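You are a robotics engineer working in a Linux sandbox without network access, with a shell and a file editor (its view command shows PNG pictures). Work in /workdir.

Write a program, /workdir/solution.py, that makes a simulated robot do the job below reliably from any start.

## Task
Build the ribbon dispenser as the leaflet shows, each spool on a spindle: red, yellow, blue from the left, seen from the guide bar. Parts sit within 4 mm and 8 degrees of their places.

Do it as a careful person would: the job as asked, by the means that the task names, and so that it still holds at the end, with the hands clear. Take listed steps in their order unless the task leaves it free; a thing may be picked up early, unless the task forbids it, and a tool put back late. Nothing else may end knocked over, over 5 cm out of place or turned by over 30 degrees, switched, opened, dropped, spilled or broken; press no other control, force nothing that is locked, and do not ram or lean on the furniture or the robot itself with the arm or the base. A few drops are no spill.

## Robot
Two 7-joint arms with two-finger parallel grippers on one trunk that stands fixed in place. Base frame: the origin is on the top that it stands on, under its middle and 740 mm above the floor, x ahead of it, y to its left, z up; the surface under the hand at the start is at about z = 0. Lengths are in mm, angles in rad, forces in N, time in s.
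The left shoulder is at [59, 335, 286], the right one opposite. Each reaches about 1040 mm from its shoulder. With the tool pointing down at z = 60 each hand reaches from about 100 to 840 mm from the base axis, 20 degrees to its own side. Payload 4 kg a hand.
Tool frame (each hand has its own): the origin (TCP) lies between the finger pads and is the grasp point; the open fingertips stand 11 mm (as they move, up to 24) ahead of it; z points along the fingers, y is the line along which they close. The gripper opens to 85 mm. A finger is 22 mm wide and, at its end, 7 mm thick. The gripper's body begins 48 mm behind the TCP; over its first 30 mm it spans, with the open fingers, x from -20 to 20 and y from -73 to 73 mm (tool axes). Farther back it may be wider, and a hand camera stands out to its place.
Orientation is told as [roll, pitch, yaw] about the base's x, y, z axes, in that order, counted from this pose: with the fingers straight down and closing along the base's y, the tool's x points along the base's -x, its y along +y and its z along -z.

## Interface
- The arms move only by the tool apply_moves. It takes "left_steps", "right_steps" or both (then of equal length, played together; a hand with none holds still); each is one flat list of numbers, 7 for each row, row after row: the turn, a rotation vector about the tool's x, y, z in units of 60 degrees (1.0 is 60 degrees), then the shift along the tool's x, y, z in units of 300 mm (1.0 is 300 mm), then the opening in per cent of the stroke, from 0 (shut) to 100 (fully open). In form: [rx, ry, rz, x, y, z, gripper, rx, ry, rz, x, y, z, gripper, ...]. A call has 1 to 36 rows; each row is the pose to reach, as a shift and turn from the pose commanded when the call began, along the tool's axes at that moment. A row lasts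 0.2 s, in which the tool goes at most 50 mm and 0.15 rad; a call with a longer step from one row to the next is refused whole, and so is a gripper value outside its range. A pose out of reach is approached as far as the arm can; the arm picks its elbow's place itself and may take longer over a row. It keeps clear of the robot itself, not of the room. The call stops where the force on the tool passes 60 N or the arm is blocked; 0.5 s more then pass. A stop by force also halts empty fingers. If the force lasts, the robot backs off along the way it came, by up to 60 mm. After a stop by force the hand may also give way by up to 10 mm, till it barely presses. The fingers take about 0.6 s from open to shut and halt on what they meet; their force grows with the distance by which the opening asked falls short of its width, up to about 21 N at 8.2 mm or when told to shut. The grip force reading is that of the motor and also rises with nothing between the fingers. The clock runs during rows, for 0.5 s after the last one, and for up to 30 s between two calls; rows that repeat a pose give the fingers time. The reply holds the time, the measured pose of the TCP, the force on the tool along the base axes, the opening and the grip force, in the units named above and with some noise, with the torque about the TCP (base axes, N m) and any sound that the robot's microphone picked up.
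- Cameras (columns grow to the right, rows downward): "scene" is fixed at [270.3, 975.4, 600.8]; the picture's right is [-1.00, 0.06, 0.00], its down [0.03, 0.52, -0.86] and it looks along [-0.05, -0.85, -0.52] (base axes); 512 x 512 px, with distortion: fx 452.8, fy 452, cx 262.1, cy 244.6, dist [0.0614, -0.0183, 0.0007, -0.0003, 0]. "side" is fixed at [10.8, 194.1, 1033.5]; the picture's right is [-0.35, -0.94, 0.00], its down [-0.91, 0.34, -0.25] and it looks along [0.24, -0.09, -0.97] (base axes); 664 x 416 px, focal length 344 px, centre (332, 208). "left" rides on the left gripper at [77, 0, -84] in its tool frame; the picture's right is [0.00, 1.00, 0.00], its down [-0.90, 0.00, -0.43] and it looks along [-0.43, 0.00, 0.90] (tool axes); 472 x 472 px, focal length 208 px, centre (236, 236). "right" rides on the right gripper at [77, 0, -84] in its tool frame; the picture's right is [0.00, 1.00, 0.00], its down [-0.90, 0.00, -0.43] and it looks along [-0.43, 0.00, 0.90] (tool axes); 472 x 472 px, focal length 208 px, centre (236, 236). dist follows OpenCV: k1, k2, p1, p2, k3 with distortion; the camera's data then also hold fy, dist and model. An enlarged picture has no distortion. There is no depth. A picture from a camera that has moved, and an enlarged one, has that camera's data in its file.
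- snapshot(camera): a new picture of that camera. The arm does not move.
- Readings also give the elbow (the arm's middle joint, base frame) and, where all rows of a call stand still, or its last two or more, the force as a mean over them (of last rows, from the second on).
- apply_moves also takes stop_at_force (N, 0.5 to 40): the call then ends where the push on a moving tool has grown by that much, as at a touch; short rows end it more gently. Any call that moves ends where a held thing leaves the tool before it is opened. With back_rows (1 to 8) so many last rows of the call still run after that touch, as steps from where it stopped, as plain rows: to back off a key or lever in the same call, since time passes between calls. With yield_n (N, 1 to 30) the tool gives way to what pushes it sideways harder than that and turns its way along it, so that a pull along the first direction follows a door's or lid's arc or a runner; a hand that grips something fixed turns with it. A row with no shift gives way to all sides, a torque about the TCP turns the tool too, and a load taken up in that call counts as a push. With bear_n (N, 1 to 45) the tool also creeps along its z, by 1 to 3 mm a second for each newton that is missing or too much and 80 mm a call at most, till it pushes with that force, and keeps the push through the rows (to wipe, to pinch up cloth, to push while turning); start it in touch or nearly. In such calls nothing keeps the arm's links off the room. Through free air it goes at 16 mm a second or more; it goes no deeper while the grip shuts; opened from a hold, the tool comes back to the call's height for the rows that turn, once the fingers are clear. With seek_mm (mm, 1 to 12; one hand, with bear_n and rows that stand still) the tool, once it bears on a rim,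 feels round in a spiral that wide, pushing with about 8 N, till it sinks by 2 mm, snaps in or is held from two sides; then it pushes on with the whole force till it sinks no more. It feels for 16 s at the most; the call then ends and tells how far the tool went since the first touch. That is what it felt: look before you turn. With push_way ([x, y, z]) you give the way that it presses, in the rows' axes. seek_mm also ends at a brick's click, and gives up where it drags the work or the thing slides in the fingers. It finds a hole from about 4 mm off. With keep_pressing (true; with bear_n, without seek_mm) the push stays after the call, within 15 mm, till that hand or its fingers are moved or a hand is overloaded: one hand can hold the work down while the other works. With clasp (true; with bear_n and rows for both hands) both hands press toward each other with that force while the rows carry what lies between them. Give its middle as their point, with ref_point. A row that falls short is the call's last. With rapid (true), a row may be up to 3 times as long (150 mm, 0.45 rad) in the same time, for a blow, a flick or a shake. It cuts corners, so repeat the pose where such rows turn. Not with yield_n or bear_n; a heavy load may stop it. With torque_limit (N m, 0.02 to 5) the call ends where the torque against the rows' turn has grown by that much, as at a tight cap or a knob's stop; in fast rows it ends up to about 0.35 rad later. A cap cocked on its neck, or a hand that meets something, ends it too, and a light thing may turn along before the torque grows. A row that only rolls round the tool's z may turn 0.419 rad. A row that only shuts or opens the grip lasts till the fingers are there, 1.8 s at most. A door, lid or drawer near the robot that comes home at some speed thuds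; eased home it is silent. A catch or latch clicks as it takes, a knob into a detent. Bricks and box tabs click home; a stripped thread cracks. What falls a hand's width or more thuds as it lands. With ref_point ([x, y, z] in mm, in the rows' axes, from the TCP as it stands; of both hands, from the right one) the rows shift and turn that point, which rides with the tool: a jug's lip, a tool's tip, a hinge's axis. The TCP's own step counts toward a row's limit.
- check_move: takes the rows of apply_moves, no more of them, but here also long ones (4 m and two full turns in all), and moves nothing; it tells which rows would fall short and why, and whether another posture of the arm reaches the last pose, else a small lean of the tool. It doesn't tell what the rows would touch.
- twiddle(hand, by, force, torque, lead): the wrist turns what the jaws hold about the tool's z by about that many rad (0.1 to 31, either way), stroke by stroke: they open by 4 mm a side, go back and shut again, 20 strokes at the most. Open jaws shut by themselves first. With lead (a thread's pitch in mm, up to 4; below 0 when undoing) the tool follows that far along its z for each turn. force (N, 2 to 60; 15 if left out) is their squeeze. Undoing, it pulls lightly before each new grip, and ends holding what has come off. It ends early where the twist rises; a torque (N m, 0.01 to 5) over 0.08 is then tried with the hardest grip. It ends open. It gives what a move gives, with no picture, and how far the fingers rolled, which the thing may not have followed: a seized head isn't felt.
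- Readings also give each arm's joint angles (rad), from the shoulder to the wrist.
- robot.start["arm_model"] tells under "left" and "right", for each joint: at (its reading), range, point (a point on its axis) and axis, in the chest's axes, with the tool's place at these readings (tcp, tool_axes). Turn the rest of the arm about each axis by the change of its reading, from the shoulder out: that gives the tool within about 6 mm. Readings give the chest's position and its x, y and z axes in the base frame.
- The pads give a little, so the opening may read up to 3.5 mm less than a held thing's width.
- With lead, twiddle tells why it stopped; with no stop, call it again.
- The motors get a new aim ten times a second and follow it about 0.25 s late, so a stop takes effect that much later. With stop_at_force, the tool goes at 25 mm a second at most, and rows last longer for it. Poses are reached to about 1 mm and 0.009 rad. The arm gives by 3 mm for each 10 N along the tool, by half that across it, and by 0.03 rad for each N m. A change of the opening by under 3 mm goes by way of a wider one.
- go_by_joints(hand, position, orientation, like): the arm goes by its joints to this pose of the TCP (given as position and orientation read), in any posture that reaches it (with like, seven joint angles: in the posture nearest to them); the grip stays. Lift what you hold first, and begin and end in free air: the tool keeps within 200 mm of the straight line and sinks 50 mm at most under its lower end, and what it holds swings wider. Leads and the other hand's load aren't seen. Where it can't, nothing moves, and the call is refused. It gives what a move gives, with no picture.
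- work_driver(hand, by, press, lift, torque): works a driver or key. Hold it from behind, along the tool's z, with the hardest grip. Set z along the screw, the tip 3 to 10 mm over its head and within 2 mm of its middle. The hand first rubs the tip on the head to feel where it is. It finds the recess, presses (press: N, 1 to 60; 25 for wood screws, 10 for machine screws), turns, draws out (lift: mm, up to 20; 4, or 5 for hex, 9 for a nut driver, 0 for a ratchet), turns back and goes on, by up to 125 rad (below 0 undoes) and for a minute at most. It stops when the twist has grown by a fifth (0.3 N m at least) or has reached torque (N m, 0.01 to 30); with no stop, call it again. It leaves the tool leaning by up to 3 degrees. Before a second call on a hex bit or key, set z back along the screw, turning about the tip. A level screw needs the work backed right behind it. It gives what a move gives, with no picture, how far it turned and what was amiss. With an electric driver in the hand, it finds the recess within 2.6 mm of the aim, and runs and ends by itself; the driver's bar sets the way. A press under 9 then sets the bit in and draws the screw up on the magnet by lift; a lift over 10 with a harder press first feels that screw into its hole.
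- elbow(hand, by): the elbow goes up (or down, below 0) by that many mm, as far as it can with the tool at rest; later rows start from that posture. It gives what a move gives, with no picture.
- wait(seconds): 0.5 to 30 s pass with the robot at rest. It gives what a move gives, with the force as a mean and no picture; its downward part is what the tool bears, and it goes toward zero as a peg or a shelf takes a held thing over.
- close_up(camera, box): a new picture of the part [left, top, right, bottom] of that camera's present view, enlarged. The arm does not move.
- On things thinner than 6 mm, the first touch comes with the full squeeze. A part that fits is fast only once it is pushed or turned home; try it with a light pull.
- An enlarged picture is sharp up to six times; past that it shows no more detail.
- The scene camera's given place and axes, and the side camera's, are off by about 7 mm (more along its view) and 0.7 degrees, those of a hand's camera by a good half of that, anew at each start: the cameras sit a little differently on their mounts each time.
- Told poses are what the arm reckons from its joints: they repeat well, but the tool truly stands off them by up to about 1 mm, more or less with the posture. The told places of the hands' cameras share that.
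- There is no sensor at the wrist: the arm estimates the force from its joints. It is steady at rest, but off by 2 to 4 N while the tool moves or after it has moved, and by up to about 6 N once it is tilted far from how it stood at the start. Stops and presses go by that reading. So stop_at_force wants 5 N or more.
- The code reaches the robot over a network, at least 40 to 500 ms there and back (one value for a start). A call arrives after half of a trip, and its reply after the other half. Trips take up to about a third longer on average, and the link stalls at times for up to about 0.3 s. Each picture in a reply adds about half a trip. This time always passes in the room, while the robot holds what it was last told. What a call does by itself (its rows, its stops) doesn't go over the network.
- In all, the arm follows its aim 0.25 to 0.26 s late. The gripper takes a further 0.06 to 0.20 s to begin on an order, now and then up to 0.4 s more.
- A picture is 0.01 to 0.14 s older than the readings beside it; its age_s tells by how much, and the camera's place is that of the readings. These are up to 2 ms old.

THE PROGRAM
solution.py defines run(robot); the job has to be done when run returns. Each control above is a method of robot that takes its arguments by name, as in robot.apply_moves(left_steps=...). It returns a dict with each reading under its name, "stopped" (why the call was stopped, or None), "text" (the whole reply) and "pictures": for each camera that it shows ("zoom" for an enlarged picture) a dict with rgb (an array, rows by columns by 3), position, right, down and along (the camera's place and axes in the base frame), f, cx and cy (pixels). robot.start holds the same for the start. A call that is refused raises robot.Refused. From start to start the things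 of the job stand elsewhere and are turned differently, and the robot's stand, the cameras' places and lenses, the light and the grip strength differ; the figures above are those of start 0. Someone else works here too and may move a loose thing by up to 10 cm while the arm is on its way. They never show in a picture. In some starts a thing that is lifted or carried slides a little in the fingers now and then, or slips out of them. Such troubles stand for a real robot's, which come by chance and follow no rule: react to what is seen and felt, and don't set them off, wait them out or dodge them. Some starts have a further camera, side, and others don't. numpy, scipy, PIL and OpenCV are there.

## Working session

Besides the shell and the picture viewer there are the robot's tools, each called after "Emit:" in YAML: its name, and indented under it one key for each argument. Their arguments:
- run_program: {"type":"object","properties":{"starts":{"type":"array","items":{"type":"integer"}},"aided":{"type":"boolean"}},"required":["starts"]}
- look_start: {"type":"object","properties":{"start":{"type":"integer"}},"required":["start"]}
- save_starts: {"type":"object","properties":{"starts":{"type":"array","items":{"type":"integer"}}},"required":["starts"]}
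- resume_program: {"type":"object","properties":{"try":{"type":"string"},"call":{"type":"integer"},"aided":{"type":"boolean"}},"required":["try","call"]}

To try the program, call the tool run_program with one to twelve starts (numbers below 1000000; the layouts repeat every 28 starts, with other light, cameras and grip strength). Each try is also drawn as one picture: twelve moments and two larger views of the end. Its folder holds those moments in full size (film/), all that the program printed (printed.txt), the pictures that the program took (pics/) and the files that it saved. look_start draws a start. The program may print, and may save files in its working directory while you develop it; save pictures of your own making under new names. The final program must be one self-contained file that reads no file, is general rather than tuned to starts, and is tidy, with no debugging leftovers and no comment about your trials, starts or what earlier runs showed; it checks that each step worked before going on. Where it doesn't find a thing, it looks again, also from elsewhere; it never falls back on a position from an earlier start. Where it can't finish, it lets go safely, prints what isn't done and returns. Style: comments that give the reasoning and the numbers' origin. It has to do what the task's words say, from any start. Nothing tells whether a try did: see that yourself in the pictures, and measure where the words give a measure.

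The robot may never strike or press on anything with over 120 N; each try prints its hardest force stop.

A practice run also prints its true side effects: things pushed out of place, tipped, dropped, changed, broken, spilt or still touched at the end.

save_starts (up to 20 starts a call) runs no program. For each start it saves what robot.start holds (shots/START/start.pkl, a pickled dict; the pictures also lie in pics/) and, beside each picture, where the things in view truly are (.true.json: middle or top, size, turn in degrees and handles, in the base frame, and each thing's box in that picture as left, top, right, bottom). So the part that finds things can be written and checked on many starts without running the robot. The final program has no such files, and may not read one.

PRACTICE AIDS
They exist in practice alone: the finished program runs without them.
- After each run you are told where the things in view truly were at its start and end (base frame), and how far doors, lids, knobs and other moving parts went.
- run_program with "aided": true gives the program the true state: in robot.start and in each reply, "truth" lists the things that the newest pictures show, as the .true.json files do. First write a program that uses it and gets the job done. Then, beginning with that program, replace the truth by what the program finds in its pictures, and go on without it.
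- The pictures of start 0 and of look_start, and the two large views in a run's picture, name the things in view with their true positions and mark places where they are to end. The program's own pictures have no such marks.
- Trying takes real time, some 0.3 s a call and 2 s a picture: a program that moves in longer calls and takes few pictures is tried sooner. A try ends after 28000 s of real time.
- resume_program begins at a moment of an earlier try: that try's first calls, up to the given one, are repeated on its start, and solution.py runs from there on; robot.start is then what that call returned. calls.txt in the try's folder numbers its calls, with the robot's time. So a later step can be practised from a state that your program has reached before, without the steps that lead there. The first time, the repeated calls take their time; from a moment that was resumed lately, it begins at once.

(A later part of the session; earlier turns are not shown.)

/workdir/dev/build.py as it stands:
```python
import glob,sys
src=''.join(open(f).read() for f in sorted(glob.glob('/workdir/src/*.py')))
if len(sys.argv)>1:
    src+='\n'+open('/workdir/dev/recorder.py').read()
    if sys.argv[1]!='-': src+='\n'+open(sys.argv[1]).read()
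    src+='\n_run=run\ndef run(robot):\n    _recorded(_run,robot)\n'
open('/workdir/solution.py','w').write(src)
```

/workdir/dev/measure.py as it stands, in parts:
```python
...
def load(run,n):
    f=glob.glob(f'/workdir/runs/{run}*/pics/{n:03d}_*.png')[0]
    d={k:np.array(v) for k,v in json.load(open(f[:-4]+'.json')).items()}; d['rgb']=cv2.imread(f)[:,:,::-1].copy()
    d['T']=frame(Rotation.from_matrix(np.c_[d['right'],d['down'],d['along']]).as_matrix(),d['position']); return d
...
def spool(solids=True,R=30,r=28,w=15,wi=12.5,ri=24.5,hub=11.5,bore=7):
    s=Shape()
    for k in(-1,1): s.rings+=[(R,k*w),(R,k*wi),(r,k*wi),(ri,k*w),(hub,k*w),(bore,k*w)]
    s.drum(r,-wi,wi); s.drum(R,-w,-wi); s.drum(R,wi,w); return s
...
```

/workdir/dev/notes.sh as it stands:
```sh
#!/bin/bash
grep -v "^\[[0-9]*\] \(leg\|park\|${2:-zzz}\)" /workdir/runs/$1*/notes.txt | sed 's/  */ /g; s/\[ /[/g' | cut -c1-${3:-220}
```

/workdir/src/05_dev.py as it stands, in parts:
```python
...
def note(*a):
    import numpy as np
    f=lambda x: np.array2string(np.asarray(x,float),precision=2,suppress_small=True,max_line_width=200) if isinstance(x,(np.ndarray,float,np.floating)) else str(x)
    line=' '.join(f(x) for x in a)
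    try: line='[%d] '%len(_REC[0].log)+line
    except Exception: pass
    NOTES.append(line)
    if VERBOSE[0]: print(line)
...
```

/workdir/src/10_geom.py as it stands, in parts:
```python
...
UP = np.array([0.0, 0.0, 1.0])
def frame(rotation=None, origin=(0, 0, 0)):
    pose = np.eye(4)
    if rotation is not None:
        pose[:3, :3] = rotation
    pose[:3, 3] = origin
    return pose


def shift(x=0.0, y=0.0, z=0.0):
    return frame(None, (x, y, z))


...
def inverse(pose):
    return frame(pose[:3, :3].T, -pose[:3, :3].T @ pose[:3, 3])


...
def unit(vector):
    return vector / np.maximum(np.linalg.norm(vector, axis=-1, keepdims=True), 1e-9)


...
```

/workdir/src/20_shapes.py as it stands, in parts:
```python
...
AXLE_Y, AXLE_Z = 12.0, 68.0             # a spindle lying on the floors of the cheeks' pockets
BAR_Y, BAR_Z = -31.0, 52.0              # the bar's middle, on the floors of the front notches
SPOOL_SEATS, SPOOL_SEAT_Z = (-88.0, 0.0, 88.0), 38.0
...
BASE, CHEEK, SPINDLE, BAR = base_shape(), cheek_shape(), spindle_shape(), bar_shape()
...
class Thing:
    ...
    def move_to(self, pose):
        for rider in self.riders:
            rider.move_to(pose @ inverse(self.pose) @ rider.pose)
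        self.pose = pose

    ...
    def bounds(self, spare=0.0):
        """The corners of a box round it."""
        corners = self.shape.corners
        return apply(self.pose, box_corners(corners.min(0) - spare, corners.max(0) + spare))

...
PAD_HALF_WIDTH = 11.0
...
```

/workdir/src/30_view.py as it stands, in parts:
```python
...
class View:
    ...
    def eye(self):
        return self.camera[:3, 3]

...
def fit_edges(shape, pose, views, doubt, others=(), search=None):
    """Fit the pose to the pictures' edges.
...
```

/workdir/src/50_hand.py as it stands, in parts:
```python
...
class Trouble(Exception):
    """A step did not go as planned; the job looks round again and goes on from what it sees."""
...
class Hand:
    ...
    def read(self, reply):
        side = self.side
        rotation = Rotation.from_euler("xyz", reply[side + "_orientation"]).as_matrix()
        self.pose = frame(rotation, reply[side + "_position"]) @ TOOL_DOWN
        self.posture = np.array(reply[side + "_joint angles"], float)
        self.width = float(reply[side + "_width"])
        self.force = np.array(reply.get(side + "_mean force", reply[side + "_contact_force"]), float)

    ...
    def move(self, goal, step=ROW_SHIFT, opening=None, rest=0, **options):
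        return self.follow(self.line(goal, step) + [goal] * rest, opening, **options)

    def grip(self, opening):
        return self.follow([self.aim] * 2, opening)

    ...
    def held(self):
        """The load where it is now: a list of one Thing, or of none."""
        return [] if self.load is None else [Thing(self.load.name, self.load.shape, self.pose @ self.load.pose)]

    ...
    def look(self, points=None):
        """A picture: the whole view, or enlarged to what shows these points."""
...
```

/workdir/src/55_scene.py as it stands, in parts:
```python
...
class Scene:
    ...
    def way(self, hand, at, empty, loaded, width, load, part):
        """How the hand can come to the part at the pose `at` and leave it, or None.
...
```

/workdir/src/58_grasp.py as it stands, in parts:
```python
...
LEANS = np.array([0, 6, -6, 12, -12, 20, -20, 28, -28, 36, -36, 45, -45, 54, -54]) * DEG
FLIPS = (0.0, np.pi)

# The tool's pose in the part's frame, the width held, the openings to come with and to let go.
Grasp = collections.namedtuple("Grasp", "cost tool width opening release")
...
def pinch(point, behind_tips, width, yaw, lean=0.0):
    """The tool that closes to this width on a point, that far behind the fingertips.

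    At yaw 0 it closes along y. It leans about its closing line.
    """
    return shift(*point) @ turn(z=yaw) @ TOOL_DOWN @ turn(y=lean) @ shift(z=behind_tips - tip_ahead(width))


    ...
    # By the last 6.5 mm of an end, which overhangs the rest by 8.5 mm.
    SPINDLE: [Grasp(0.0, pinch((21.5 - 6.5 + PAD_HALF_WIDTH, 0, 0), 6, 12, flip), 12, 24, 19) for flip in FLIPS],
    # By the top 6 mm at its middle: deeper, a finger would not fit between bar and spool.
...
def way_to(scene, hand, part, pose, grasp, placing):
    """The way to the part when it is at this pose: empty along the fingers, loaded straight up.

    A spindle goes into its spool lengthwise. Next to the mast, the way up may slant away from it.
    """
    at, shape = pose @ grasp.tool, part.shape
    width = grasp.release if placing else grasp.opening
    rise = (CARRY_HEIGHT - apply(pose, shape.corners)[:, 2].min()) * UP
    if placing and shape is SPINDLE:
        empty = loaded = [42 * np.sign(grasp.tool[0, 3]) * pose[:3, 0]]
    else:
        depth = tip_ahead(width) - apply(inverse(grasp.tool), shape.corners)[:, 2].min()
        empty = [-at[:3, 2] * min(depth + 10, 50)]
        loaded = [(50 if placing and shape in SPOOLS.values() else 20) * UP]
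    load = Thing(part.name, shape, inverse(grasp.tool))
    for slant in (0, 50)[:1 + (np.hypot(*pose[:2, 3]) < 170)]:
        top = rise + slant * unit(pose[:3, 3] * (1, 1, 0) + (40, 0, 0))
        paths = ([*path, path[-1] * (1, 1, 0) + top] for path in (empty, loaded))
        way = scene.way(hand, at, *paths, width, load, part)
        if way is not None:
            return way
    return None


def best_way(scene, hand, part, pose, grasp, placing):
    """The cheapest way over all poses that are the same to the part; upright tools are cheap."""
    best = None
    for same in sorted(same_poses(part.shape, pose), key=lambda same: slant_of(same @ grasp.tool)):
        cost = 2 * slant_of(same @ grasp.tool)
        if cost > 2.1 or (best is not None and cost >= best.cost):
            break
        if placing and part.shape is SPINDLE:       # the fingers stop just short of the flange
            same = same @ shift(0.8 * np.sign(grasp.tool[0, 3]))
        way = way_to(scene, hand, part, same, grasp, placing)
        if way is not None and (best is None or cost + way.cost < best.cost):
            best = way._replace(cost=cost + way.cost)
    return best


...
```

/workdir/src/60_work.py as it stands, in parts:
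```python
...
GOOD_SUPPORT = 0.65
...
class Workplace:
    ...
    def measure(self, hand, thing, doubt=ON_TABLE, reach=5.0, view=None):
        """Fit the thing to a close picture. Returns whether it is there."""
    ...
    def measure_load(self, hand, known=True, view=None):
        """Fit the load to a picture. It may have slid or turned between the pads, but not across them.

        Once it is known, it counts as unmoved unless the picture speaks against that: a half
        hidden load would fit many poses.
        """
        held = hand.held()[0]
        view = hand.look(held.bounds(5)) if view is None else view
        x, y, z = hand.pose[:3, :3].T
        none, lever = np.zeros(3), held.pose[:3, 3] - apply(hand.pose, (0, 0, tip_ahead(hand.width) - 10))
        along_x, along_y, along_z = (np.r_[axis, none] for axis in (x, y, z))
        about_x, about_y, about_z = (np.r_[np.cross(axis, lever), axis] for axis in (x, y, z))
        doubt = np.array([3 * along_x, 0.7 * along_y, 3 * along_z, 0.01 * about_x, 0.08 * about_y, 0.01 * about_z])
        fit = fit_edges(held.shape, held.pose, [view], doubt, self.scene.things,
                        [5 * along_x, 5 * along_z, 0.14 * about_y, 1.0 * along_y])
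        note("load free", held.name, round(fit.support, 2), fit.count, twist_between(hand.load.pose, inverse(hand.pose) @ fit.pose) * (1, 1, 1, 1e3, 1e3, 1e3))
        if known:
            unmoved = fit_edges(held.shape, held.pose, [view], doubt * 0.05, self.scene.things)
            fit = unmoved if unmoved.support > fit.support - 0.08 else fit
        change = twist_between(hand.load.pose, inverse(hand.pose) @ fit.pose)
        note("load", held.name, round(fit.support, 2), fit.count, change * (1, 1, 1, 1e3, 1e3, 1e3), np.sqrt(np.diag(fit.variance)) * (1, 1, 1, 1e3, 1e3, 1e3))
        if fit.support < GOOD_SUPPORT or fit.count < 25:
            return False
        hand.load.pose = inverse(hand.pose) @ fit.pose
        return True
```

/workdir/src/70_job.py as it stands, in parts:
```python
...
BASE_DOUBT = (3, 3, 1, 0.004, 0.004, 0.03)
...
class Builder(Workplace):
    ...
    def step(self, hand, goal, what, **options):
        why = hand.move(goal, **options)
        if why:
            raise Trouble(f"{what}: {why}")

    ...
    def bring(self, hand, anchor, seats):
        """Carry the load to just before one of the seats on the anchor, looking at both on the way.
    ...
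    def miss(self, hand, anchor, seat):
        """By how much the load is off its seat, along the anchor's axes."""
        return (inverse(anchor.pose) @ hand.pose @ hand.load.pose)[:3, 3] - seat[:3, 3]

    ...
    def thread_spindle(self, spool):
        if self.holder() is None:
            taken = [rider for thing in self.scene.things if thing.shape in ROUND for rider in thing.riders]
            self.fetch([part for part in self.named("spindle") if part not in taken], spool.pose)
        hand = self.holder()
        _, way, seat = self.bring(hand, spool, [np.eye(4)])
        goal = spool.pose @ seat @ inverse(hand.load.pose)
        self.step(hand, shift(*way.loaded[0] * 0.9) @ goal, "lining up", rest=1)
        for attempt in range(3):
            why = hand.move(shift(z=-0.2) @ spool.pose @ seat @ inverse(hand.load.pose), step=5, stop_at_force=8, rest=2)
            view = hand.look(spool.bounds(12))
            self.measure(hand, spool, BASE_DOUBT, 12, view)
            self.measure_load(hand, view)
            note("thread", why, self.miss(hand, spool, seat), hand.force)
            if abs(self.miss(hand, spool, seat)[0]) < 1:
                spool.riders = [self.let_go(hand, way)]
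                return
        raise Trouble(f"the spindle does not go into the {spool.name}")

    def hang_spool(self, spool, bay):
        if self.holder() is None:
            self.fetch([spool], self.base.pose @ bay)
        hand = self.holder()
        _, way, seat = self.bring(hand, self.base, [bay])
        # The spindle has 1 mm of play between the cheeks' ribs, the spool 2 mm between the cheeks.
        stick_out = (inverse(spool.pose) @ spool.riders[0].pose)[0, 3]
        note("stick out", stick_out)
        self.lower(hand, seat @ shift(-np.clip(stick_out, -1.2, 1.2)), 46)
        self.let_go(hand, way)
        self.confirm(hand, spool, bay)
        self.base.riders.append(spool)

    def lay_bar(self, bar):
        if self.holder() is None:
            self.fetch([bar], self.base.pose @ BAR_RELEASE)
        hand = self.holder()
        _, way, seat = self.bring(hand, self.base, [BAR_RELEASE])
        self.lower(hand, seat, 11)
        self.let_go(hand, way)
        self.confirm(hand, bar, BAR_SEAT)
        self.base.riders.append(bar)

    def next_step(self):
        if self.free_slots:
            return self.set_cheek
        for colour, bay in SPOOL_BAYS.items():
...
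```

```bash
cd /workdir; for s in 0 6 13; do echo == $s; grep "PROBE\|load\|Trace\|Error" runs/013_start$s/notes.txt | sed 's/  */ /g; s/\[ /[/g' | cut -c1-130 | grep -v "load free.*zzz"; done
```

```text
== 0
[51] load free spindle 0.96 245 [-0.07 0.2 0.03 0.05 -8.63 16.14]
[51] load spindle 0.96 245 [-0.07 0.2 0.03 0.05 -8.63 16.14] [0.04 0.04 0.14 7.76 6.99 1.3 ]
[54] load free spindle 0.97 178 [-0.33 -0.02 0.57 0.01 -14.23 0.24]
[54] load spindle 0.96 180 [-0.11 -0.01 0.2 0.01 -4.49 -0. ] [0.05 0.04 0.12 2.08 2.21 0.44]
[58] PROBE red 0. 0.6 tip [-1.7 -0.02 0.05] moved -0.01 [-1.61 0.52 0.36]
[61] PROBE red 0. 1. tip [-1.31 0.15 0.57] moved 0.36 [-1.52 1.31 0.2 ]
[64] PROBE red 0. 1.4 tip [-1.36 0.63 1.49] moved 0.04 [-0.86 1.08 -1.42]
[67] PROBE red 0. 1.9 tip [-1.64 -0.21 1.81] moved -2.31 [-0.44 1.91 -1.72]
[70] PROBE red 0. -0.6 tip [-0.8 0.41 -0.65] moved -8.33 [0.29 0.73 -1.31]
[73] PROBE red 0. -1. tip [-1.53 0.45 -0.6 ] moved 0.92 [-0.03 1.21 0.42]
[76] PROBE red 0.6 0. tip [-1.01 0.76 -0.47] moved -0.05 [-0.31 1.35 0.26]
[79] PROBE red 1. 0. tip [-0.73 1.42 -0.85] moved 0.77 [-0.71 0.44 0.93]
[82] PROBE red 1.4 0. tip [-1.21 1.85 -0.37] moved 0.97 [-0.98 2.26 0.14]
[85] PROBE red -0.6 0. tip [-1.4 0.06 -0.44] moved 0.57 [-0.23 0.75 -0.58]
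[88] PROBE red -1. 0. tip [-1.45 -0.29 -0.76] moved -0.07 [-0.71 1.29 -1.38]
[91] PROBE red -1.4 0. tip [-1.39 -0.05 -0.12] moved 0.14 [-0.94 1.52 -0.37]
[94] PROBE red -1.9 0. tip [-1.17 -0.85 -0.44] moved -0.01 [-0.92 1.53 0.61]
[98] PROBE in red tip [-1.44 0.62 -1.06] moved 1.64 [-0.63 2.02 0.68]
[100] PROBE in red tip [-11.9 0.8 -1.17] moved 6.8 [-0.99 2.03 1.13]
[102] PROBE in red tip [-23.55 0.62 -1.01] moved 1.81 [-0.8 1.65 -0.2 ]
[104] PROBE in red tip [-34.26 0.95 -0.86] moved 5.91 [-1.34 1.75 0.25]
[105] load free spindle 0.61 89 [2.03 0.12 -5.21 -0.99 101.14 -5.55]
[105] load spindle 0.61 89 [2.03 0.12 -5.21 -0.99 101.14 -5.55] [0.26 0.24 1.39 9.46 9.5 6.14]
[123] load free spindle 0.96 247 [-0.06 -0.16 0.27 0.11 0.13 -1.48]
[123] load spindle 0.96 247 [-0.06 -0.16 0.27 0.11 0.13 -1.48] [0.04 0.04 0.14 7.57 7.19 1.28]
[126] load free spindle 0.87 215 [-0.46 -0.01 0.74 0.08 -17.41 -0.42]
[126] load spindle 0.89 212 [-0.14 0. 0.22 -0. -4.21 0.08] [0.05 0.04 0.12 2.03 2.21 0.44]
[130] PROBE yellow 0. 0.6 tip [-1.08 -0.19 0.89] moved 0.07 [-0.42 1.06 -0.6 ]
[133] PROBE yellow 0. 1. tip [-1.37 -0.71 0.91] moved -0.38 [-1.17 1.34 -0.16]
[136] PROBE yellow 0. 1.4 tip [-1.28 0.44 0.83] moved 0.28 [-1.74 -0.12 -0.26]
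[139] PROBE yellow 0. 1.9 tip [-1.97 0.03 2.11] moved -3.46 [-0.63 -0.13 -0.92]
[142] PROBE yellow 0. -0.6 tip [-1.61 -0.35 -1.02] moved -2.59 [-1.27 1.48 -1.61]
[145] PROBE yellow 0. -1. tip [-1.87 0.25 -1.02] moved -0.65 [0.42 2.01 -0.09]
[148] PROBE yellow 0. -1.4 tip [-1.94 0.07 -1.12] moved 0.26 [-1.42 2.2 -0.92]
[151] PROBE yellow 0. -1.9 tip [-1.37 0.23 -2.25] moved 0.8 [-0.25 1.88 -0.9 ]
[154] PROBE yellow 0.6 0. tip [-1.49 1.05 0.28] moved 0.21 [-1.13 1.87 -1.32]
[157] PROBE yellow 1. 0. tip [-1.51 1.58 0.47] moved 0.44 [0.64 0.89 0.28]
[160] PROBE yellow 1.4 0. tip [-1.68 2.04 0.44] moved 0. [-0.85 1.95 -0.34]
[163] PROBE yellow 1.9 0. tip [-1.17 1.85 0.45] moved 2.28 [-1.14 1.11 -1.77]
[166] PROBE yellow -0.6 0. tip [-1.53 0.21 0.18] moved -0.11 [-0.18 0.74 0.09]
[169] PROBE yellow -1. 0. tip [-1.57 -0.73 0.23] moved 0.23 [0.1 1.15 -1.49]
[172] PROBE yellow -1.4 0. tip [-1.81 -0.89 0.36] moved 0.17 [-0.68 1.45 -1.01]
[175] PROBE yellow -1.9 0. tip [-1.32 -1.11 0.42] moved 0.04 [-1.58 0.63 -1.34]
[179] PROBE in yellow tip [-1.56 0.2 0.58] moved 0.03 [-0.45 -0.28 -1.06]
[181] PROBE in yellow tip [-11.55 0.14 -0.36] moved -0.28 [-0.22 0.67 -0.39]
[183] PROBE in yellow tip [-23.76 0.02 -0.18] moved 0.55 [-0.54 0.77 0.14]
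[185] PROBE in yellow tip [-33.75 -0.09 -0.02] moved 0.29 [1.57 1.9 0.77]
[186] load free spindle 0.96 117 [0.09 0.18 -0.08 -0.1 10.52 2.55]
[186] load spindle 0.92 117 [0.03 0.11 -0.07 -0.09 3.55 0.85] [0.04 0.04 0.15 1.99 2.07 0.45]
[204] load free spindle 0.94 247 [-0.01 0.27 0.52 -0.36 -1.89 -7.59]
[204] load spindle 0.94 247 [-0.01 0.27 0.52 -0.36 -1.89 -7.59] [0.05 0.04 0.15 7.61 7.18 1.36]
[207] load free spindle 0.9 220 [-0.22 0.01 0.29 -0.01 -13.63 -1.37]
[207] load spindle 0.91 220 [-0.07 0.01 0.12 -0.01 -3.79 -0.08] [0.05 0.04 0.12 2.03 2.23 0.44]
[211] PROBE blue 0. 0.6 tip [-1.28 -0.3 0.49] moved 0.32 [-1.56 -0.88 0.49]
[214] PROBE blue 0. 1. tip [-0.84 -0.28 0.73] moved -0.07 [-0.5 -0.15 0.07]
[217] PROBE blue 0. 1.4 tip [-1.13 -0.32 1.21] moved -4.46 [-1.4 0.36 -0.65]
[220] PROBE blue 0. 1.9 tip [-1.31 -0.31 2.1 ] moved -8.77 [-1.83 0.15 0.83]
[223] PROBE blue 0. -0.6 tip [-1.56 -0.35 -0.67] moved -9.49 [-3.24 0.45 0.21]
[226] PROBE blue 0. -1. tip [-1.74 -0.09 -0.66] moved -0.08 [-1.07 -1.01 -0.03]
[229] PROBE blue 0. -1.4 tip [-1.34 -0.12 -1.1 ] moved 1.54 [-1.69 -0.59 -0.07]
[232] PROBE blue 0.6 0. tip [-1.59 0.39 0.54] moved 0.9 [-1.9 0.15 -0.7 ]
[235] PROBE blue -0.6 0. tip [-1.47 -0.77 0.32] moved 0.36 [-0.36 0.26 -0.05]
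[238] PROBE blue -1. 0. tip [-1.23 -0.59 0.36] moved -4.68 [-1.86 0.63 -0.68]
[241] PROBE blue -1.4 0. tip [-1.38 -1.32 0.28] moved -9.07 [-1.87 -1.2 -0.13]
[244] PROBE blue -1.9 0. tip [-1.36 -1.43 0.73] moved -6.89 [-1.34 0.62 -1.21]
[248] PROBE in blue tip [-1.46 0.36 0.15] moved 0. [-0.46 0.17 -1.62]
[250] PROBE in blue tip [-12. 0.55 0.23] moved 0. [-3.83 0.02 -0.75]
[252] PROBE in blue tip [-24.46 0.53 0.01] moved 0. [-2.11 -0.02 -0.55]
[254] PROBE in blue tip [-34.55 0.27 0.3 ] moved 0. [-2.07 -0.1 -1.23]
[255] load free spindle 0.07 130 [2.89 0.26 1.35 -0.2 -4.44 2.16]
[255] load spindle 0.03 118 [-0.02 -0. -0.01 0. 0.21 -0.03] [0.11 0.07 0.18 2.15 3.37 0.5 ]
== 6
[49] load free spindle 0.97 244 [-0.04 0.02 0.37 -0.06 1.66 0. ]
[49] load spindle 0.97 244 [-0.04 0.02 0.37 -0.06 1.66 0. ] [0.06 0.02 0.15 9.94 3.25 1.36]
[52] load free spindle 0.89 180 [-0.49 -0.06 0.77 0.05 -20.12 0.72]
[52] load spindle 0.89 178 [-0.17 -0.04 0.24 0.04 -6.35 -0.08] [0.07 0.01 0.13 0.58 2.97 0.44]
[56] PROBE red 0. 0.6 tip [-1.23 0.1 0.43] moved -0.18 [-0.44 1.44 -0.67]
[59] PROBE red 0. 1. tip [-1.13 0.12 0.61] moved 0.23 [-0.93 0.96 1. ]
[62] PROBE red 0. 1.4 tip [-1.31 -0.06 0.98] moved 0.67 [-0.98 0.13 -0.39]
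[65] PROBE red 0. 1.9 tip [-1.01 -0.22 1.01] moved -4.43 [-1.02 0.73 0.02]
[68] PROBE red 0. -0.6 tip [-1.58 -0.55 -0.6 ] moved -6.26 [-2.22 0.92 0.04]
[71] PROBE red 0. -1. tip [-1.37 -0.5 -0.56] moved -1. [-1.73 0.88 -1. ]
[74] PROBE red 0. -1.4 tip [-2.08 -0.08 -0.95] moved 1.96 [-2.03 2.47 0.92]
[77] PROBE red 0.6 0. tip [-1.19 1.03 -0.19] moved -0.01 [-1.96 1.46 0.11]
[80] PROBE red 1. 0. tip [-1.47 0.88 -0.03] moved 0.65 [-0.93 2.72 0.32]
[83] PROBE red 1.4 0. tip [-1.41 0.97 0.37] moved 0.55 [-1.51 2. -0.84]
[86] PROBE red 1.9 0. tip [-1.24 1.71 -0.34] moved 1.66 [-0.49 1.23 1.88]
[89] PROBE red -0.6 0. tip [-1.13 -0.17 0.26] moved -0.71 [-0.22 0.61 0.76]
[92] PROBE red -1. 0. tip [-1.78 -1.26 0.07] moved -1.12 [-1.02 2.38 0.88]
[95] PROBE red -1.4 0. tip [-1.24 -1.31 0.68] moved 0.21 [-2.26 1.41 0.1 ]
[98] PROBE red -1.9 0. tip [-1.67 -1.35 -0.1 ] moved -0.38 [-1.18 1.59 -0.23]
[102] PROBE in red tip [-1.73 0.48 0.07] moved 0.09 [-1.54 2.44 -0.33]
[104] PROBE in red tip [-11.39 0.63 0.42] moved 0.02 [-2.31 0.89 -0.04]
[106] PROBE in red tip [-24.67 -0.02 0.09] moved 2.86 [-1.72 1.87 0.3 ]
[108] PROBE in red tip [-34.29 0.32 0.56] moved 5.99 [-1.58 1.95 0.26]
[109] load free spindle 1. 22 [0.09 -0. -0.13 -0.01 11.72 -0.35]
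[109] load spindle 1. 22 [0.09 -0. -0.13 -0.01 11.72 -0.35] [0.69 0.19 2.69 10.18 33.55 8.33]
[126] load free spindle 0.86 154 [-0.63 0.12 0.48 -1.03 -0.54 34.44]
[126] load spindle 0.86 154 [-0.63 0.12 0.48 -1.03 -0.54 34.44] [0.28 0.03 0.27 9.98 3.21 1.15]
[129] load free spindle 0.86 157 [-0.42 0.04 0.35 0.04 -4.68 -2. ]
[129] load spindle 0.85 157 [0.01 0.01 -0.04 -0.01 -0.53 -0.11] [0.09 0.02 0.09 0.53 1.48 0.43]
[133] PROBE yellow 0. 0.6 tip [-1.45 -0.26 0.74] moved 0.8 [0.33 2.04 0.46]
[136] PROBE yellow 0. -0.6 tip [-2.09 -0.22 -0.74] moved 3.35 [0.57 2.12 1.05]
[139] PROBE yellow 0.6 0. tip [-1.54 0.46 -0.19] moved 0.97 [0.52 2.13 0.58]
[142] PROBE yellow -0.6 0. tip [-0.83 -0.14 0.33] moved 1.23 [-0.09 2.07 1.14]
[146] PROBE in yellow tip [-1.19 0.19 -0.55] moved -0.19 [0.16 1.17 1.24]
[148] PROBE in yellow tip [-12.29 0.31 -0.3 ] moved 2.05 [1.48 1.37 0.13]
[150] PROBE in yellow tip [-23.56 0.21 -0.43] moved 0.41 [0.05 0.51 0.79]
[152] PROBE in yellow tip [-34.12 0.19 -0.23] moved 1.16 [0.59 1.36 0.16]
[153] load free spindle 0.89 72 [0.11 0.07 -0.16 0.16 -3.46 -8.18]
[153] load spindle 0.89 75 [0.02 -0.05 -0.01 0.05 -0.81 0.01] [0.1 0.03 0.15 0.67 3.54 0.5 ]
[172] load free spindle 0.91 241 [-0.16 0.23 0.27 -0.13 5.01 2.81]
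[172] load spindle 0.91 241 [-0.16 0.23 0.27 -0.13 5.01 2.81] [0.08 0.02 0.18 9.94 3.62 1.49]
[175] load free spindle 0.85 168 [-0.43 0.04 0.93 0.05 -37.91 -3.78]
[175] load spindle 0.88 170 [-0.17 -0. 0.3 -0. -5.87 -0.31] [0.07 0.02 0.13 0.6 3.05 0.44]
[179] PROBE blue 0. 0.6 tip [-1.8 -0.21 0.43] moved 0.14 [-0.83 -0.7 0.67]
[182] PROBE blue 0. 1. tip [-1.32 -0.68 0.89] moved -0.06 [-0.16 -0.08 0.4 ]
[185] PROBE blue 0. 1.4 tip [-1.31 -0.14 1.34] moved -0.04 [-0.25 -0.33 0.53]
[188] PROBE blue 0. 1.9 tip [-1.56 -0.5 1.91] moved -0.05 [-0.29 -0.09 -0.47]
[191] PROBE blue 0. -0.6 tip [-1.23 -0.05 -0.36] moved -2.78 [-0.17 0.42 0.53]
[194] PROBE blue 0. -1. tip [-1.26 -0.13 -1.1 ] moved 0.87 [0.33 -0.75 0.84]
[197] PROBE blue 0.6 0. tip [-1.03 0.29 0.09] moved -0.19 [-0.45 -0.07 -0.04]
[200] PROBE blue 1. 0. tip [-1.41 0.48 -0.1 ] moved 0.25 [-0.21 -0.53 0.3 ]
[203] PROBE blue 1.4 0. tip [-1.44 1.05 -0.34] moved -0.14 [-0.64 -0.02 0.45]
[206] PROBE blue 1.9 0. tip [-1.46 1.67 0.1 ] moved 0.07 [-0.74 -0.03 -0.14]
[209] PROBE blue -0.6 0. tip [-1.2 -0.81 0.06] moved 0.15 [-0.78 0.08 0.93]
[212] PROBE blue -1. 0. tip [-1.13 -1.55 0.62] moved 0.01 [-0.04 -0.43 -0.57]
[215] PROBE blue -1.4 0. tip [-1.27 -1.83 -0.02] moved 2.13 [0.04 -0.2 0.34]
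[219] PROBE in blue tip [-1.56 -0.66 -0.31] moved 0.4 [-0.47 -0.17 0.54]
[221] PROBE in blue tip [-11.88 -0.66 0.18] moved 0.01 [-0.85 -0.13 1.03]
[223] PROBE in blue tip [-23.56 -0.78 0.47] moved 2.33 [-0.65 -0.3 0.57]
[225] PROBE in blue tip [-33.97 -1.09 -0.23] moved 9.11 [-1. -1.33 0.38]
[226] load free spindle 0.84 32 [-0.14 -0.19 -0.3 0.16 -9.16 -0.81]
[226] load spindle 0.81 32 [-0.15 0. -0.12 -0. 0.29 0. ] [0.11 0.04 0.16 0.57 3.97 0.5 ]
== 13
[52] load free spindle 0.97 245 [-0.05 0.38 0.56 -0.22 -1.83 5.78]
[52] load spindle 0.97 245 [-0.05 0.38 0.56 -0.22 -1.83 5.78] [0.02 0.06 0.14 4.51 9.4 1.35]
[55] load free spindle 0.85 202 [-0.28 -0.05 0.39 0.04 -12.04 0.27]
[55] load spindle 0.88 201 [-0.1 -0.04 0.14 0.03 -3.53 -0.17] [0.03 0.06 0.12 2.74 1.16 0.44]
[59] PROBE red 0. 0.6 tip [-1.57 0.05 0.5 ] moved 0.07 [0.08 -0.41 0.92]
[62] PROBE red 0. 1. tip [-1.88 -0.05 1.41] moved 1.28 [0.15 -0.09 1.29]
[65] PROBE red 0. -0.6 tip [-1.31 -0.16 -0.83] moved -2.67 [0.32 -1.14 0.96]
[68] PROBE red 0. -1. tip [-1.32 0.18 -0.81] moved -0.97 [0.41 -1.22 0.43]
[71] PROBE red 0. -1.4 tip [-1.22 -0.03 -0.83] moved 0.01 [-0.21 -0.6 0.06]
[74] PROBE red 0. -1.9 tip [-1.03 -0.69 -1.59] moved 0.07 [0.38 -0.96 -0.75]
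[77] PROBE red 0.6 0. tip [-1.03 -0.08 0.18] moved -0.26 [0.68 -1.28 0.66]
[80] PROBE red 1. 0. tip [-1.13 0.78 -0.03] moved 0.24 [0.31 -1.79 2.14]
[83] PROBE red 1.4 0. tip [-1.63 1.22 0.25] moved 0.25 [1.2 -1.14 1.54]
[86] PROBE red 1.9 0. tip [-1.45 1.69 0.36] moved -0.39 [-0.48 0.12 0.43]
[89] PROBE red -0.6 0. tip [-1.22 -0.72 0.05] moved 0.02 [-0.6 -0.47 0.14]
[92] PROBE red -1. 0. tip [-1.17 -1.14 0.18] moved -0.07 [-0.54 -0.87 -0.12]
[95] PROBE red -1.4 0. tip [-1.57 -1.47 0.63] moved 0.12 [0.51 -0.58 -1.08]
[98] PROBE red -1.9 0. tip [-1.16 -1.92 0.77] moved -0.05 [-0.4 -0.4 1.34]
[102] PROBE in red tip [-1.46 -0.1 0.21] moved 0.1 [0.24 0.24 1.63]
[104] PROBE in red tip [-12.02 -0.25 -0.08] moved 0.12 [-0.04 0.34 0.92]
[106] PROBE in red tip [-23.8 -0.21 0.29] moved 3.11 [0.36 0.08 1.39]
[108] PROBE in red tip [-34.1 -0.77 0.07] moved -0.11 [-0.08 -0.86 0.67]
[109] load free spindle 0.97 118 [0.15 0.02 -0.23 -0.08 7.47 -2.34]
[109] load spindle 0.97 119 [0.09 -0.01 -0.13 0.01 4.23 -0.11] [0.03 0.05 0.14 2.39 1.06 0.45]
[127] load free spindle 0.97 245 [-0.17 -0.12 0.66 0.12 -4.07 2.6 ]
[127] load spindle 0.97 245 [-0.17 -0.12 0.66 0.12 -4.07 2.6 ] [0.03 0.06 0.14 4.57 9.37 1.31]
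[130] load free spindle 0.97 172 [-0.15 -0.04 0.15 0.02 -8.63 -1.32]
[130] load spindle 0.97 172 [-0.06 -0.04 0.04 0.03 -3.28 -0.33] [0.03 0.06 0.12 2.69 1.16 0.44]
[134] PROBE yellow 0. 0.6 tip [-1.26 0.23 0.35] moved -0.33 [-0.05 0.16 -0.22]
[137] PROBE yellow 0. 1. tip [-1.54 0.48 0.76] moved 0.27 [-0.44 -0.51 0.54]
[140] PROBE yellow 0. 1.4 tip [-1.92 0.57 1.31] moved -0.19 [-1.24 -1.91 0.32]
[143] PROBE yellow 0. 1.9 tip [-1.65 -0.53 2.18] moved -5.34 [-0.99 -0.59 0.23]
[146] PROBE yellow 0. -0.6 tip [-1.67 -0.39 -0.79] moved 0. [0.28 -0.87 2.03]
[149] PROBE yellow 0. -1. tip [-1.18 0.27 -0.92] moved 0. [0.55 -1.57 0.17]
[152] PROBE yellow 0. -1.4 tip [-1.9 0.45 -1.58] moved 0. [-0.37 -2.99 2.23]
[155] PROBE yellow 0. -1.9 tip [-1.42 0.35 -2.01] moved 0. [0.43 -1.87 2.65]
[158] PROBE yellow 0.6 0. tip [-1.61 0.6 0.61] moved 0. [-0.31 -0.29 0.48]
[161] PROBE yellow 1. 0. tip [-1.37 1.15 0.7 ] moved 0. [-0.14 -0.71 0.71]
[164] PROBE yellow 1.4 0. tip [-1.5 1.95 0.2 ] moved 0. [-1.21 -1.77 0.63]
[167] PROBE yellow 1.9 0. tip [-1.68 2.03 0.21] moved 0. [-0.71 -0.32 0.74]
[170] PROBE yellow -0.6 0. tip [-1.58 -0.07 0.31] moved 0. [-0.44 -1.77 -0.25]
[173] PROBE yellow -1. 0. tip [-1.5 -0.65 0.3 ] moved 0. [0.44 -0.54 -0.19]
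[176] PROBE yellow -1.4 0. tip [-1.85 -1.7 0.02] moved 0. [-0.55 -0.33 0.43]
[179] PROBE yellow -1.9 0. tip [-1.72 -1.65 0.01] moved 0. [-0.96 0.92 -0.15]
[183] PROBE in yellow tip [-2. -0.42 0.54] moved 0. [-0.62 -0.75 0.83]
[185] PROBE in yellow tip [-12.01 -0.07 0.08] moved -15.01 [0.88 -1.31 0.17]
[187] PROBE in yellow tip [-24.31 -0. -0.34] moved -3.4 [1.16 0.89 -0.1 ]
[189] PROBE in yellow tip [-34.62 -0.3 0.21] moved -0. [-0.34 0.06 0.7 ]
[190] load free spindle 0.84 121 [0.36 -0.14 -0.08 0.03 24.58 -2.12]
[190] load spindle 0.96 121 [0.09 -0.1 -0.06 0.08 1.09 -0.77] [0.03 0.05 0.14 2.45 1.13 0.45]
[208] load free spindle 0.93 246 [0.25 0.74 0.44 -0.8 0.64 -13.44]
[208] load spindle 0.93 246 [0.25 0.74 0.44 -0.8 0.64 -13.44] [0.03 0.07 0.16 4.93 9.37 1.35]
[211] load free spindle 0.85 195 [-0.24 -0.02 0.52 0.02 -11.61 1.35]
[211] load spindle 0.86 195 [-0.05 0. 0.19 0. -4.04 0.18] [0.02 0.06 0.13 2.76 1.12 0.44]
[215] PROBE blue 0. 0.6 tip [-1.79 -0.18 0.73] moved 0.22 [0.49 -0.58 1.45]
[218] PROBE blue 0. 1. tip [-1.56 -0.13 0.8 ] moved -0.09 [0.72 -1.16 1.12]
[221] PROBE blue 0. 1.4 tip [-1.38 -0.28 1.42] moved -0.03 [-0.24 -1.49 1.61]
[224] PROBE blue 0. 1.9 tip [-1.75 -0.63 1.78] moved -0.13 [0.8 0.18 1.7 ]
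[227] PROBE blue 0. -0.6 tip [-1.42 -0.8 -0.32] moved 0.22 [1.68 -1.77 1.6 ]
[230] PROBE blue 0. -1. tip [-1.09 -0.3 -0.58] moved 0.25 [0.72 0.12 1.44]
[233] PROBE blue 0. -1.4 tip [-1.34 -0.73 -0.38] moved 0.37 [1.51 -2.71 1.44]
[236] PROBE blue 0. -1.9 tip [-1.19 -0.51 -1.24] moved 0.14 [0.54 -1.58 2.37]
[239] PROBE blue 0.6 0. tip [-1.51 0.21 0.1 ] moved 0.46 [0.61 -0.14 1.26]
[242] PROBE blue 1. 0. tip [-1.01 0.52 0.51] moved 0.08 [-0.27 0.51 1.19]
[245] PROBE blue 1.4 0. tip [-1.58 0.92 -0.16] moved 1.37 [-0.23 -0.18 1.08]
[248] PROBE blue -0.6 0. tip [-1.7 -1.35 -0. ] moved -1.06 [0.23 -0.97 0.84]
[251] PROBE blue -1. 0. tip [-1.6 -1.46 0.27] moved 0.37 [0.88 -2. 0.2 ]
[254] PROBE blue -1.4 0. tip [-1.81 -1.39 0.12] moved -0.23 [0.08 -0.51 1.66]
[257] PROBE blue -1.9 0. tip [-1.4 -2.28 0.35] moved -0.53 [0.81 -0.03 0.32]
[261] PROBE in blue tip [-1.4 -0.42 0.43] moved -0. [0.36 -0.25 2.42]
[263] PROBE in blue tip [-12.11 -0.18 0.27] moved -0.07 [-0.69 -0.22 0.87]
[265] PROBE in blue tip [-23.73 -0.79 0.54] moved 4.9 [0.41 0.27 0. ]
[267] PROBE in blue tip [-34.01 -0.44 0.28] moved 15.43 [1.11 -0.81 0.24]
[268] load free spindle 0.89 35 [-0.03 0.08 -0.51 -0.05 22.29 0.63]
[268] load spindle 0.89 35 [-0.11 0.01 -0.09 -0. 0.41 0.01] [0.05 0.09 0.16 3.67 1.61 0.5 ]
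```

```bash
cd /workdir; python3 - <<'E'
p='src/60_work.py'; s=open(p).read()
s=s.replace("        hand.load.pose = inverse(hand.pose) @ fit.pose\n        return True\n","""        hand.load.move_to(inverse(hand.pose) @ fit.pose)
        return True

    def stick_out(self, hand, spool, expected, reach):
        \"\"\"How far along the spool's axis its spindle is off the middle, or None if it doesn't show.\"\"\"
        pose = spool.pose @ shift(expected) 
        pose[2, 3] -= BORE_PLAY
        x, y, z = pose[:3, :3].T
        none = np.zeros(3)
        doubt = np.array([np.r_[reach * x, none], np.r_[0.3 * y, none], np.r_[0.3 * z, none],
                          *(np.r_[none, 0.005 * axis] for axis in (x, y, z))])
        view = hand.look(Thing("spindle", SPINDLE, pose).bounds(reach))
        others = [thing for thing in self.scene.things if thing.shape is not SPINDLE]
        fit = fit_edges(SPINDLE, pose, [view], doubt, others + [spool], doubt[:1])
        offset = (inverse(spool.pose) @ fit.pose)[0, 3]
        note("stick", round(fit.support, 2), fit.count, expected, offset, np.sqrt(x @ fit.variance[:3, :3] @ x))
        return offset if fit.support > GOOD_SUPPORT and fit.count > 12 else None
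""")
open(p,'w').write(s)
p='src/20_shapes.py'; s=open(p).read()
s=s.replace("BAR_Y, BAR_Z =","BORE_PLAY = 0.5                         # a spool's bore is 13 wide, a spindle 12\nBAR_Y, BAR_Z =")
open(p,'w').write(s)
p='src/58_grasp.py'; s=open(p).read()
s=s.replace("pinch((21.5 - 6.5 + PAD_HALF_WIDTH, 0, 0)","pinch((21.5 - END_HOLD + PAD_HALF_WIDTH, 0, 0)")
s=s.replace("FLIPS = (0.0, np.pi)\n","FLIPS = (0.0, np.pi)\nEND_HOLD = 6.5          # how much of a spindle is between the pads\n")
s=s.replace("[42 * np.sign","[37 * np.sign")
s=s.replace("""       # the fingers stop just short of the flange
            same = same @ shift(0.8 * np.sign""","""       # the fingers end up behind it, pushing
            same = same @ shift(END_HOLD * np.sign""")
open(p,'w').write(s)
p='src/70_job.py'; s=open(p).read()
i=s.index("        _, way, seat = self.bring(hand, spool, [np.eye(4)])"); j=s.index("    def hang_spool")
s=s[:i]+'''        _, way, seat = self.bring(hand, spool, [np.eye(4)])
        out, start = unit(way.loaded[0]), spool.pose
        out = start[:3, 0] * np.sign(start[:3, 0] @ out)
        home = start @ frame(seat[:3, :3]) @ inverse(hand.load.pose)

        def pushed():
            return (start[:3, 3] - spool.pose[:3, 3]) @ out

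        def to_go():
            return (hand.held()[0].pose[:3, 3] - spool.pose[:3, 3]) @ out

        # The spool slides on its rails at a touch, most of all where the spindle lifts it.
        low = 0.2
        self.step(hand, shift(*40 * out - low * UP) @ home, "lining up", rest=1)
        while to_go() > 14:
            before = pushed()
            goal = max(to_go() - 9.5, 12) - before
            why = hand.move(shift(*goal * out - low * UP) @ home, step=3, stop_at_force=8, rest=2)
            ok = self.measure(hand, spool, BASE_DOUBT, 10)
            note("thread", why, ok, to_go(), pushed(), self.miss(hand, spool, np.eye(4)), hand.force)
            if why or not ok or pushed() > 12:
                raise Trouble(f"the spindle does not go into the {spool.name}")
            low += 0.3 * (pushed() - before > 3)
        # Its weight is in the bore now. Let go, it lies loose and can be pushed home without drag.
        spindle, sign = hand.load, np.sign(out @ start[:3, 0])
        offset, hand.load = to_go() * sign, None
        hand.grip(hand.grasp.release)
        self.step(hand, shift(*(END_HOLD + 3) * out) @ hand.aim, "drawing back", step=10)
        hand.grip(0)
        tool = start @ frame(seat[:3, :3]) @ inverse(hand.grasp.tool.__class__ and inverse(hand.grasp.tool))
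        short = 0.0
        for attempt in range(3):
            self.step(hand, shift(*(END_HOLD - short - pushed()) * out) @ tool, "pushing the spindle home", step=3, stop_at_force=8, rest=2)
            self.measure(hand, spool, BASE_DOUBT, 6)
            offset = self.stick_out(hand, spool, 0, 5)
            note("push", pushed(), offset, hand.force)
            if offset is None or offset * sign < 1:
                break
        spindle.pose = spool.pose @ shift(offset or 0.0)
        spool.riders = [spindle]
        self.scene.things.append(spindle)
        for corner in way.empty:
            self.step(hand, shift(*corner) @ way.at, "drawing back", step=20)

'''.replace("inverse(hand.grasp.tool.__class__ and inverse(hand.grasp.tool))","hand.grasp.tool")+s[j:]
s=s.replace('''        stick_out = (inverse(spool.pose) @ spool.riders[0].pose)[0, 3]
        note("stick out", stick_out)
''','''        stick_out = self.stick_out(hand, hand.held()[0], 0, 5) or 0.0
''')
open(p,'w').write(s)
E
python3 dev/build.py -
```

```text
(no output)
```

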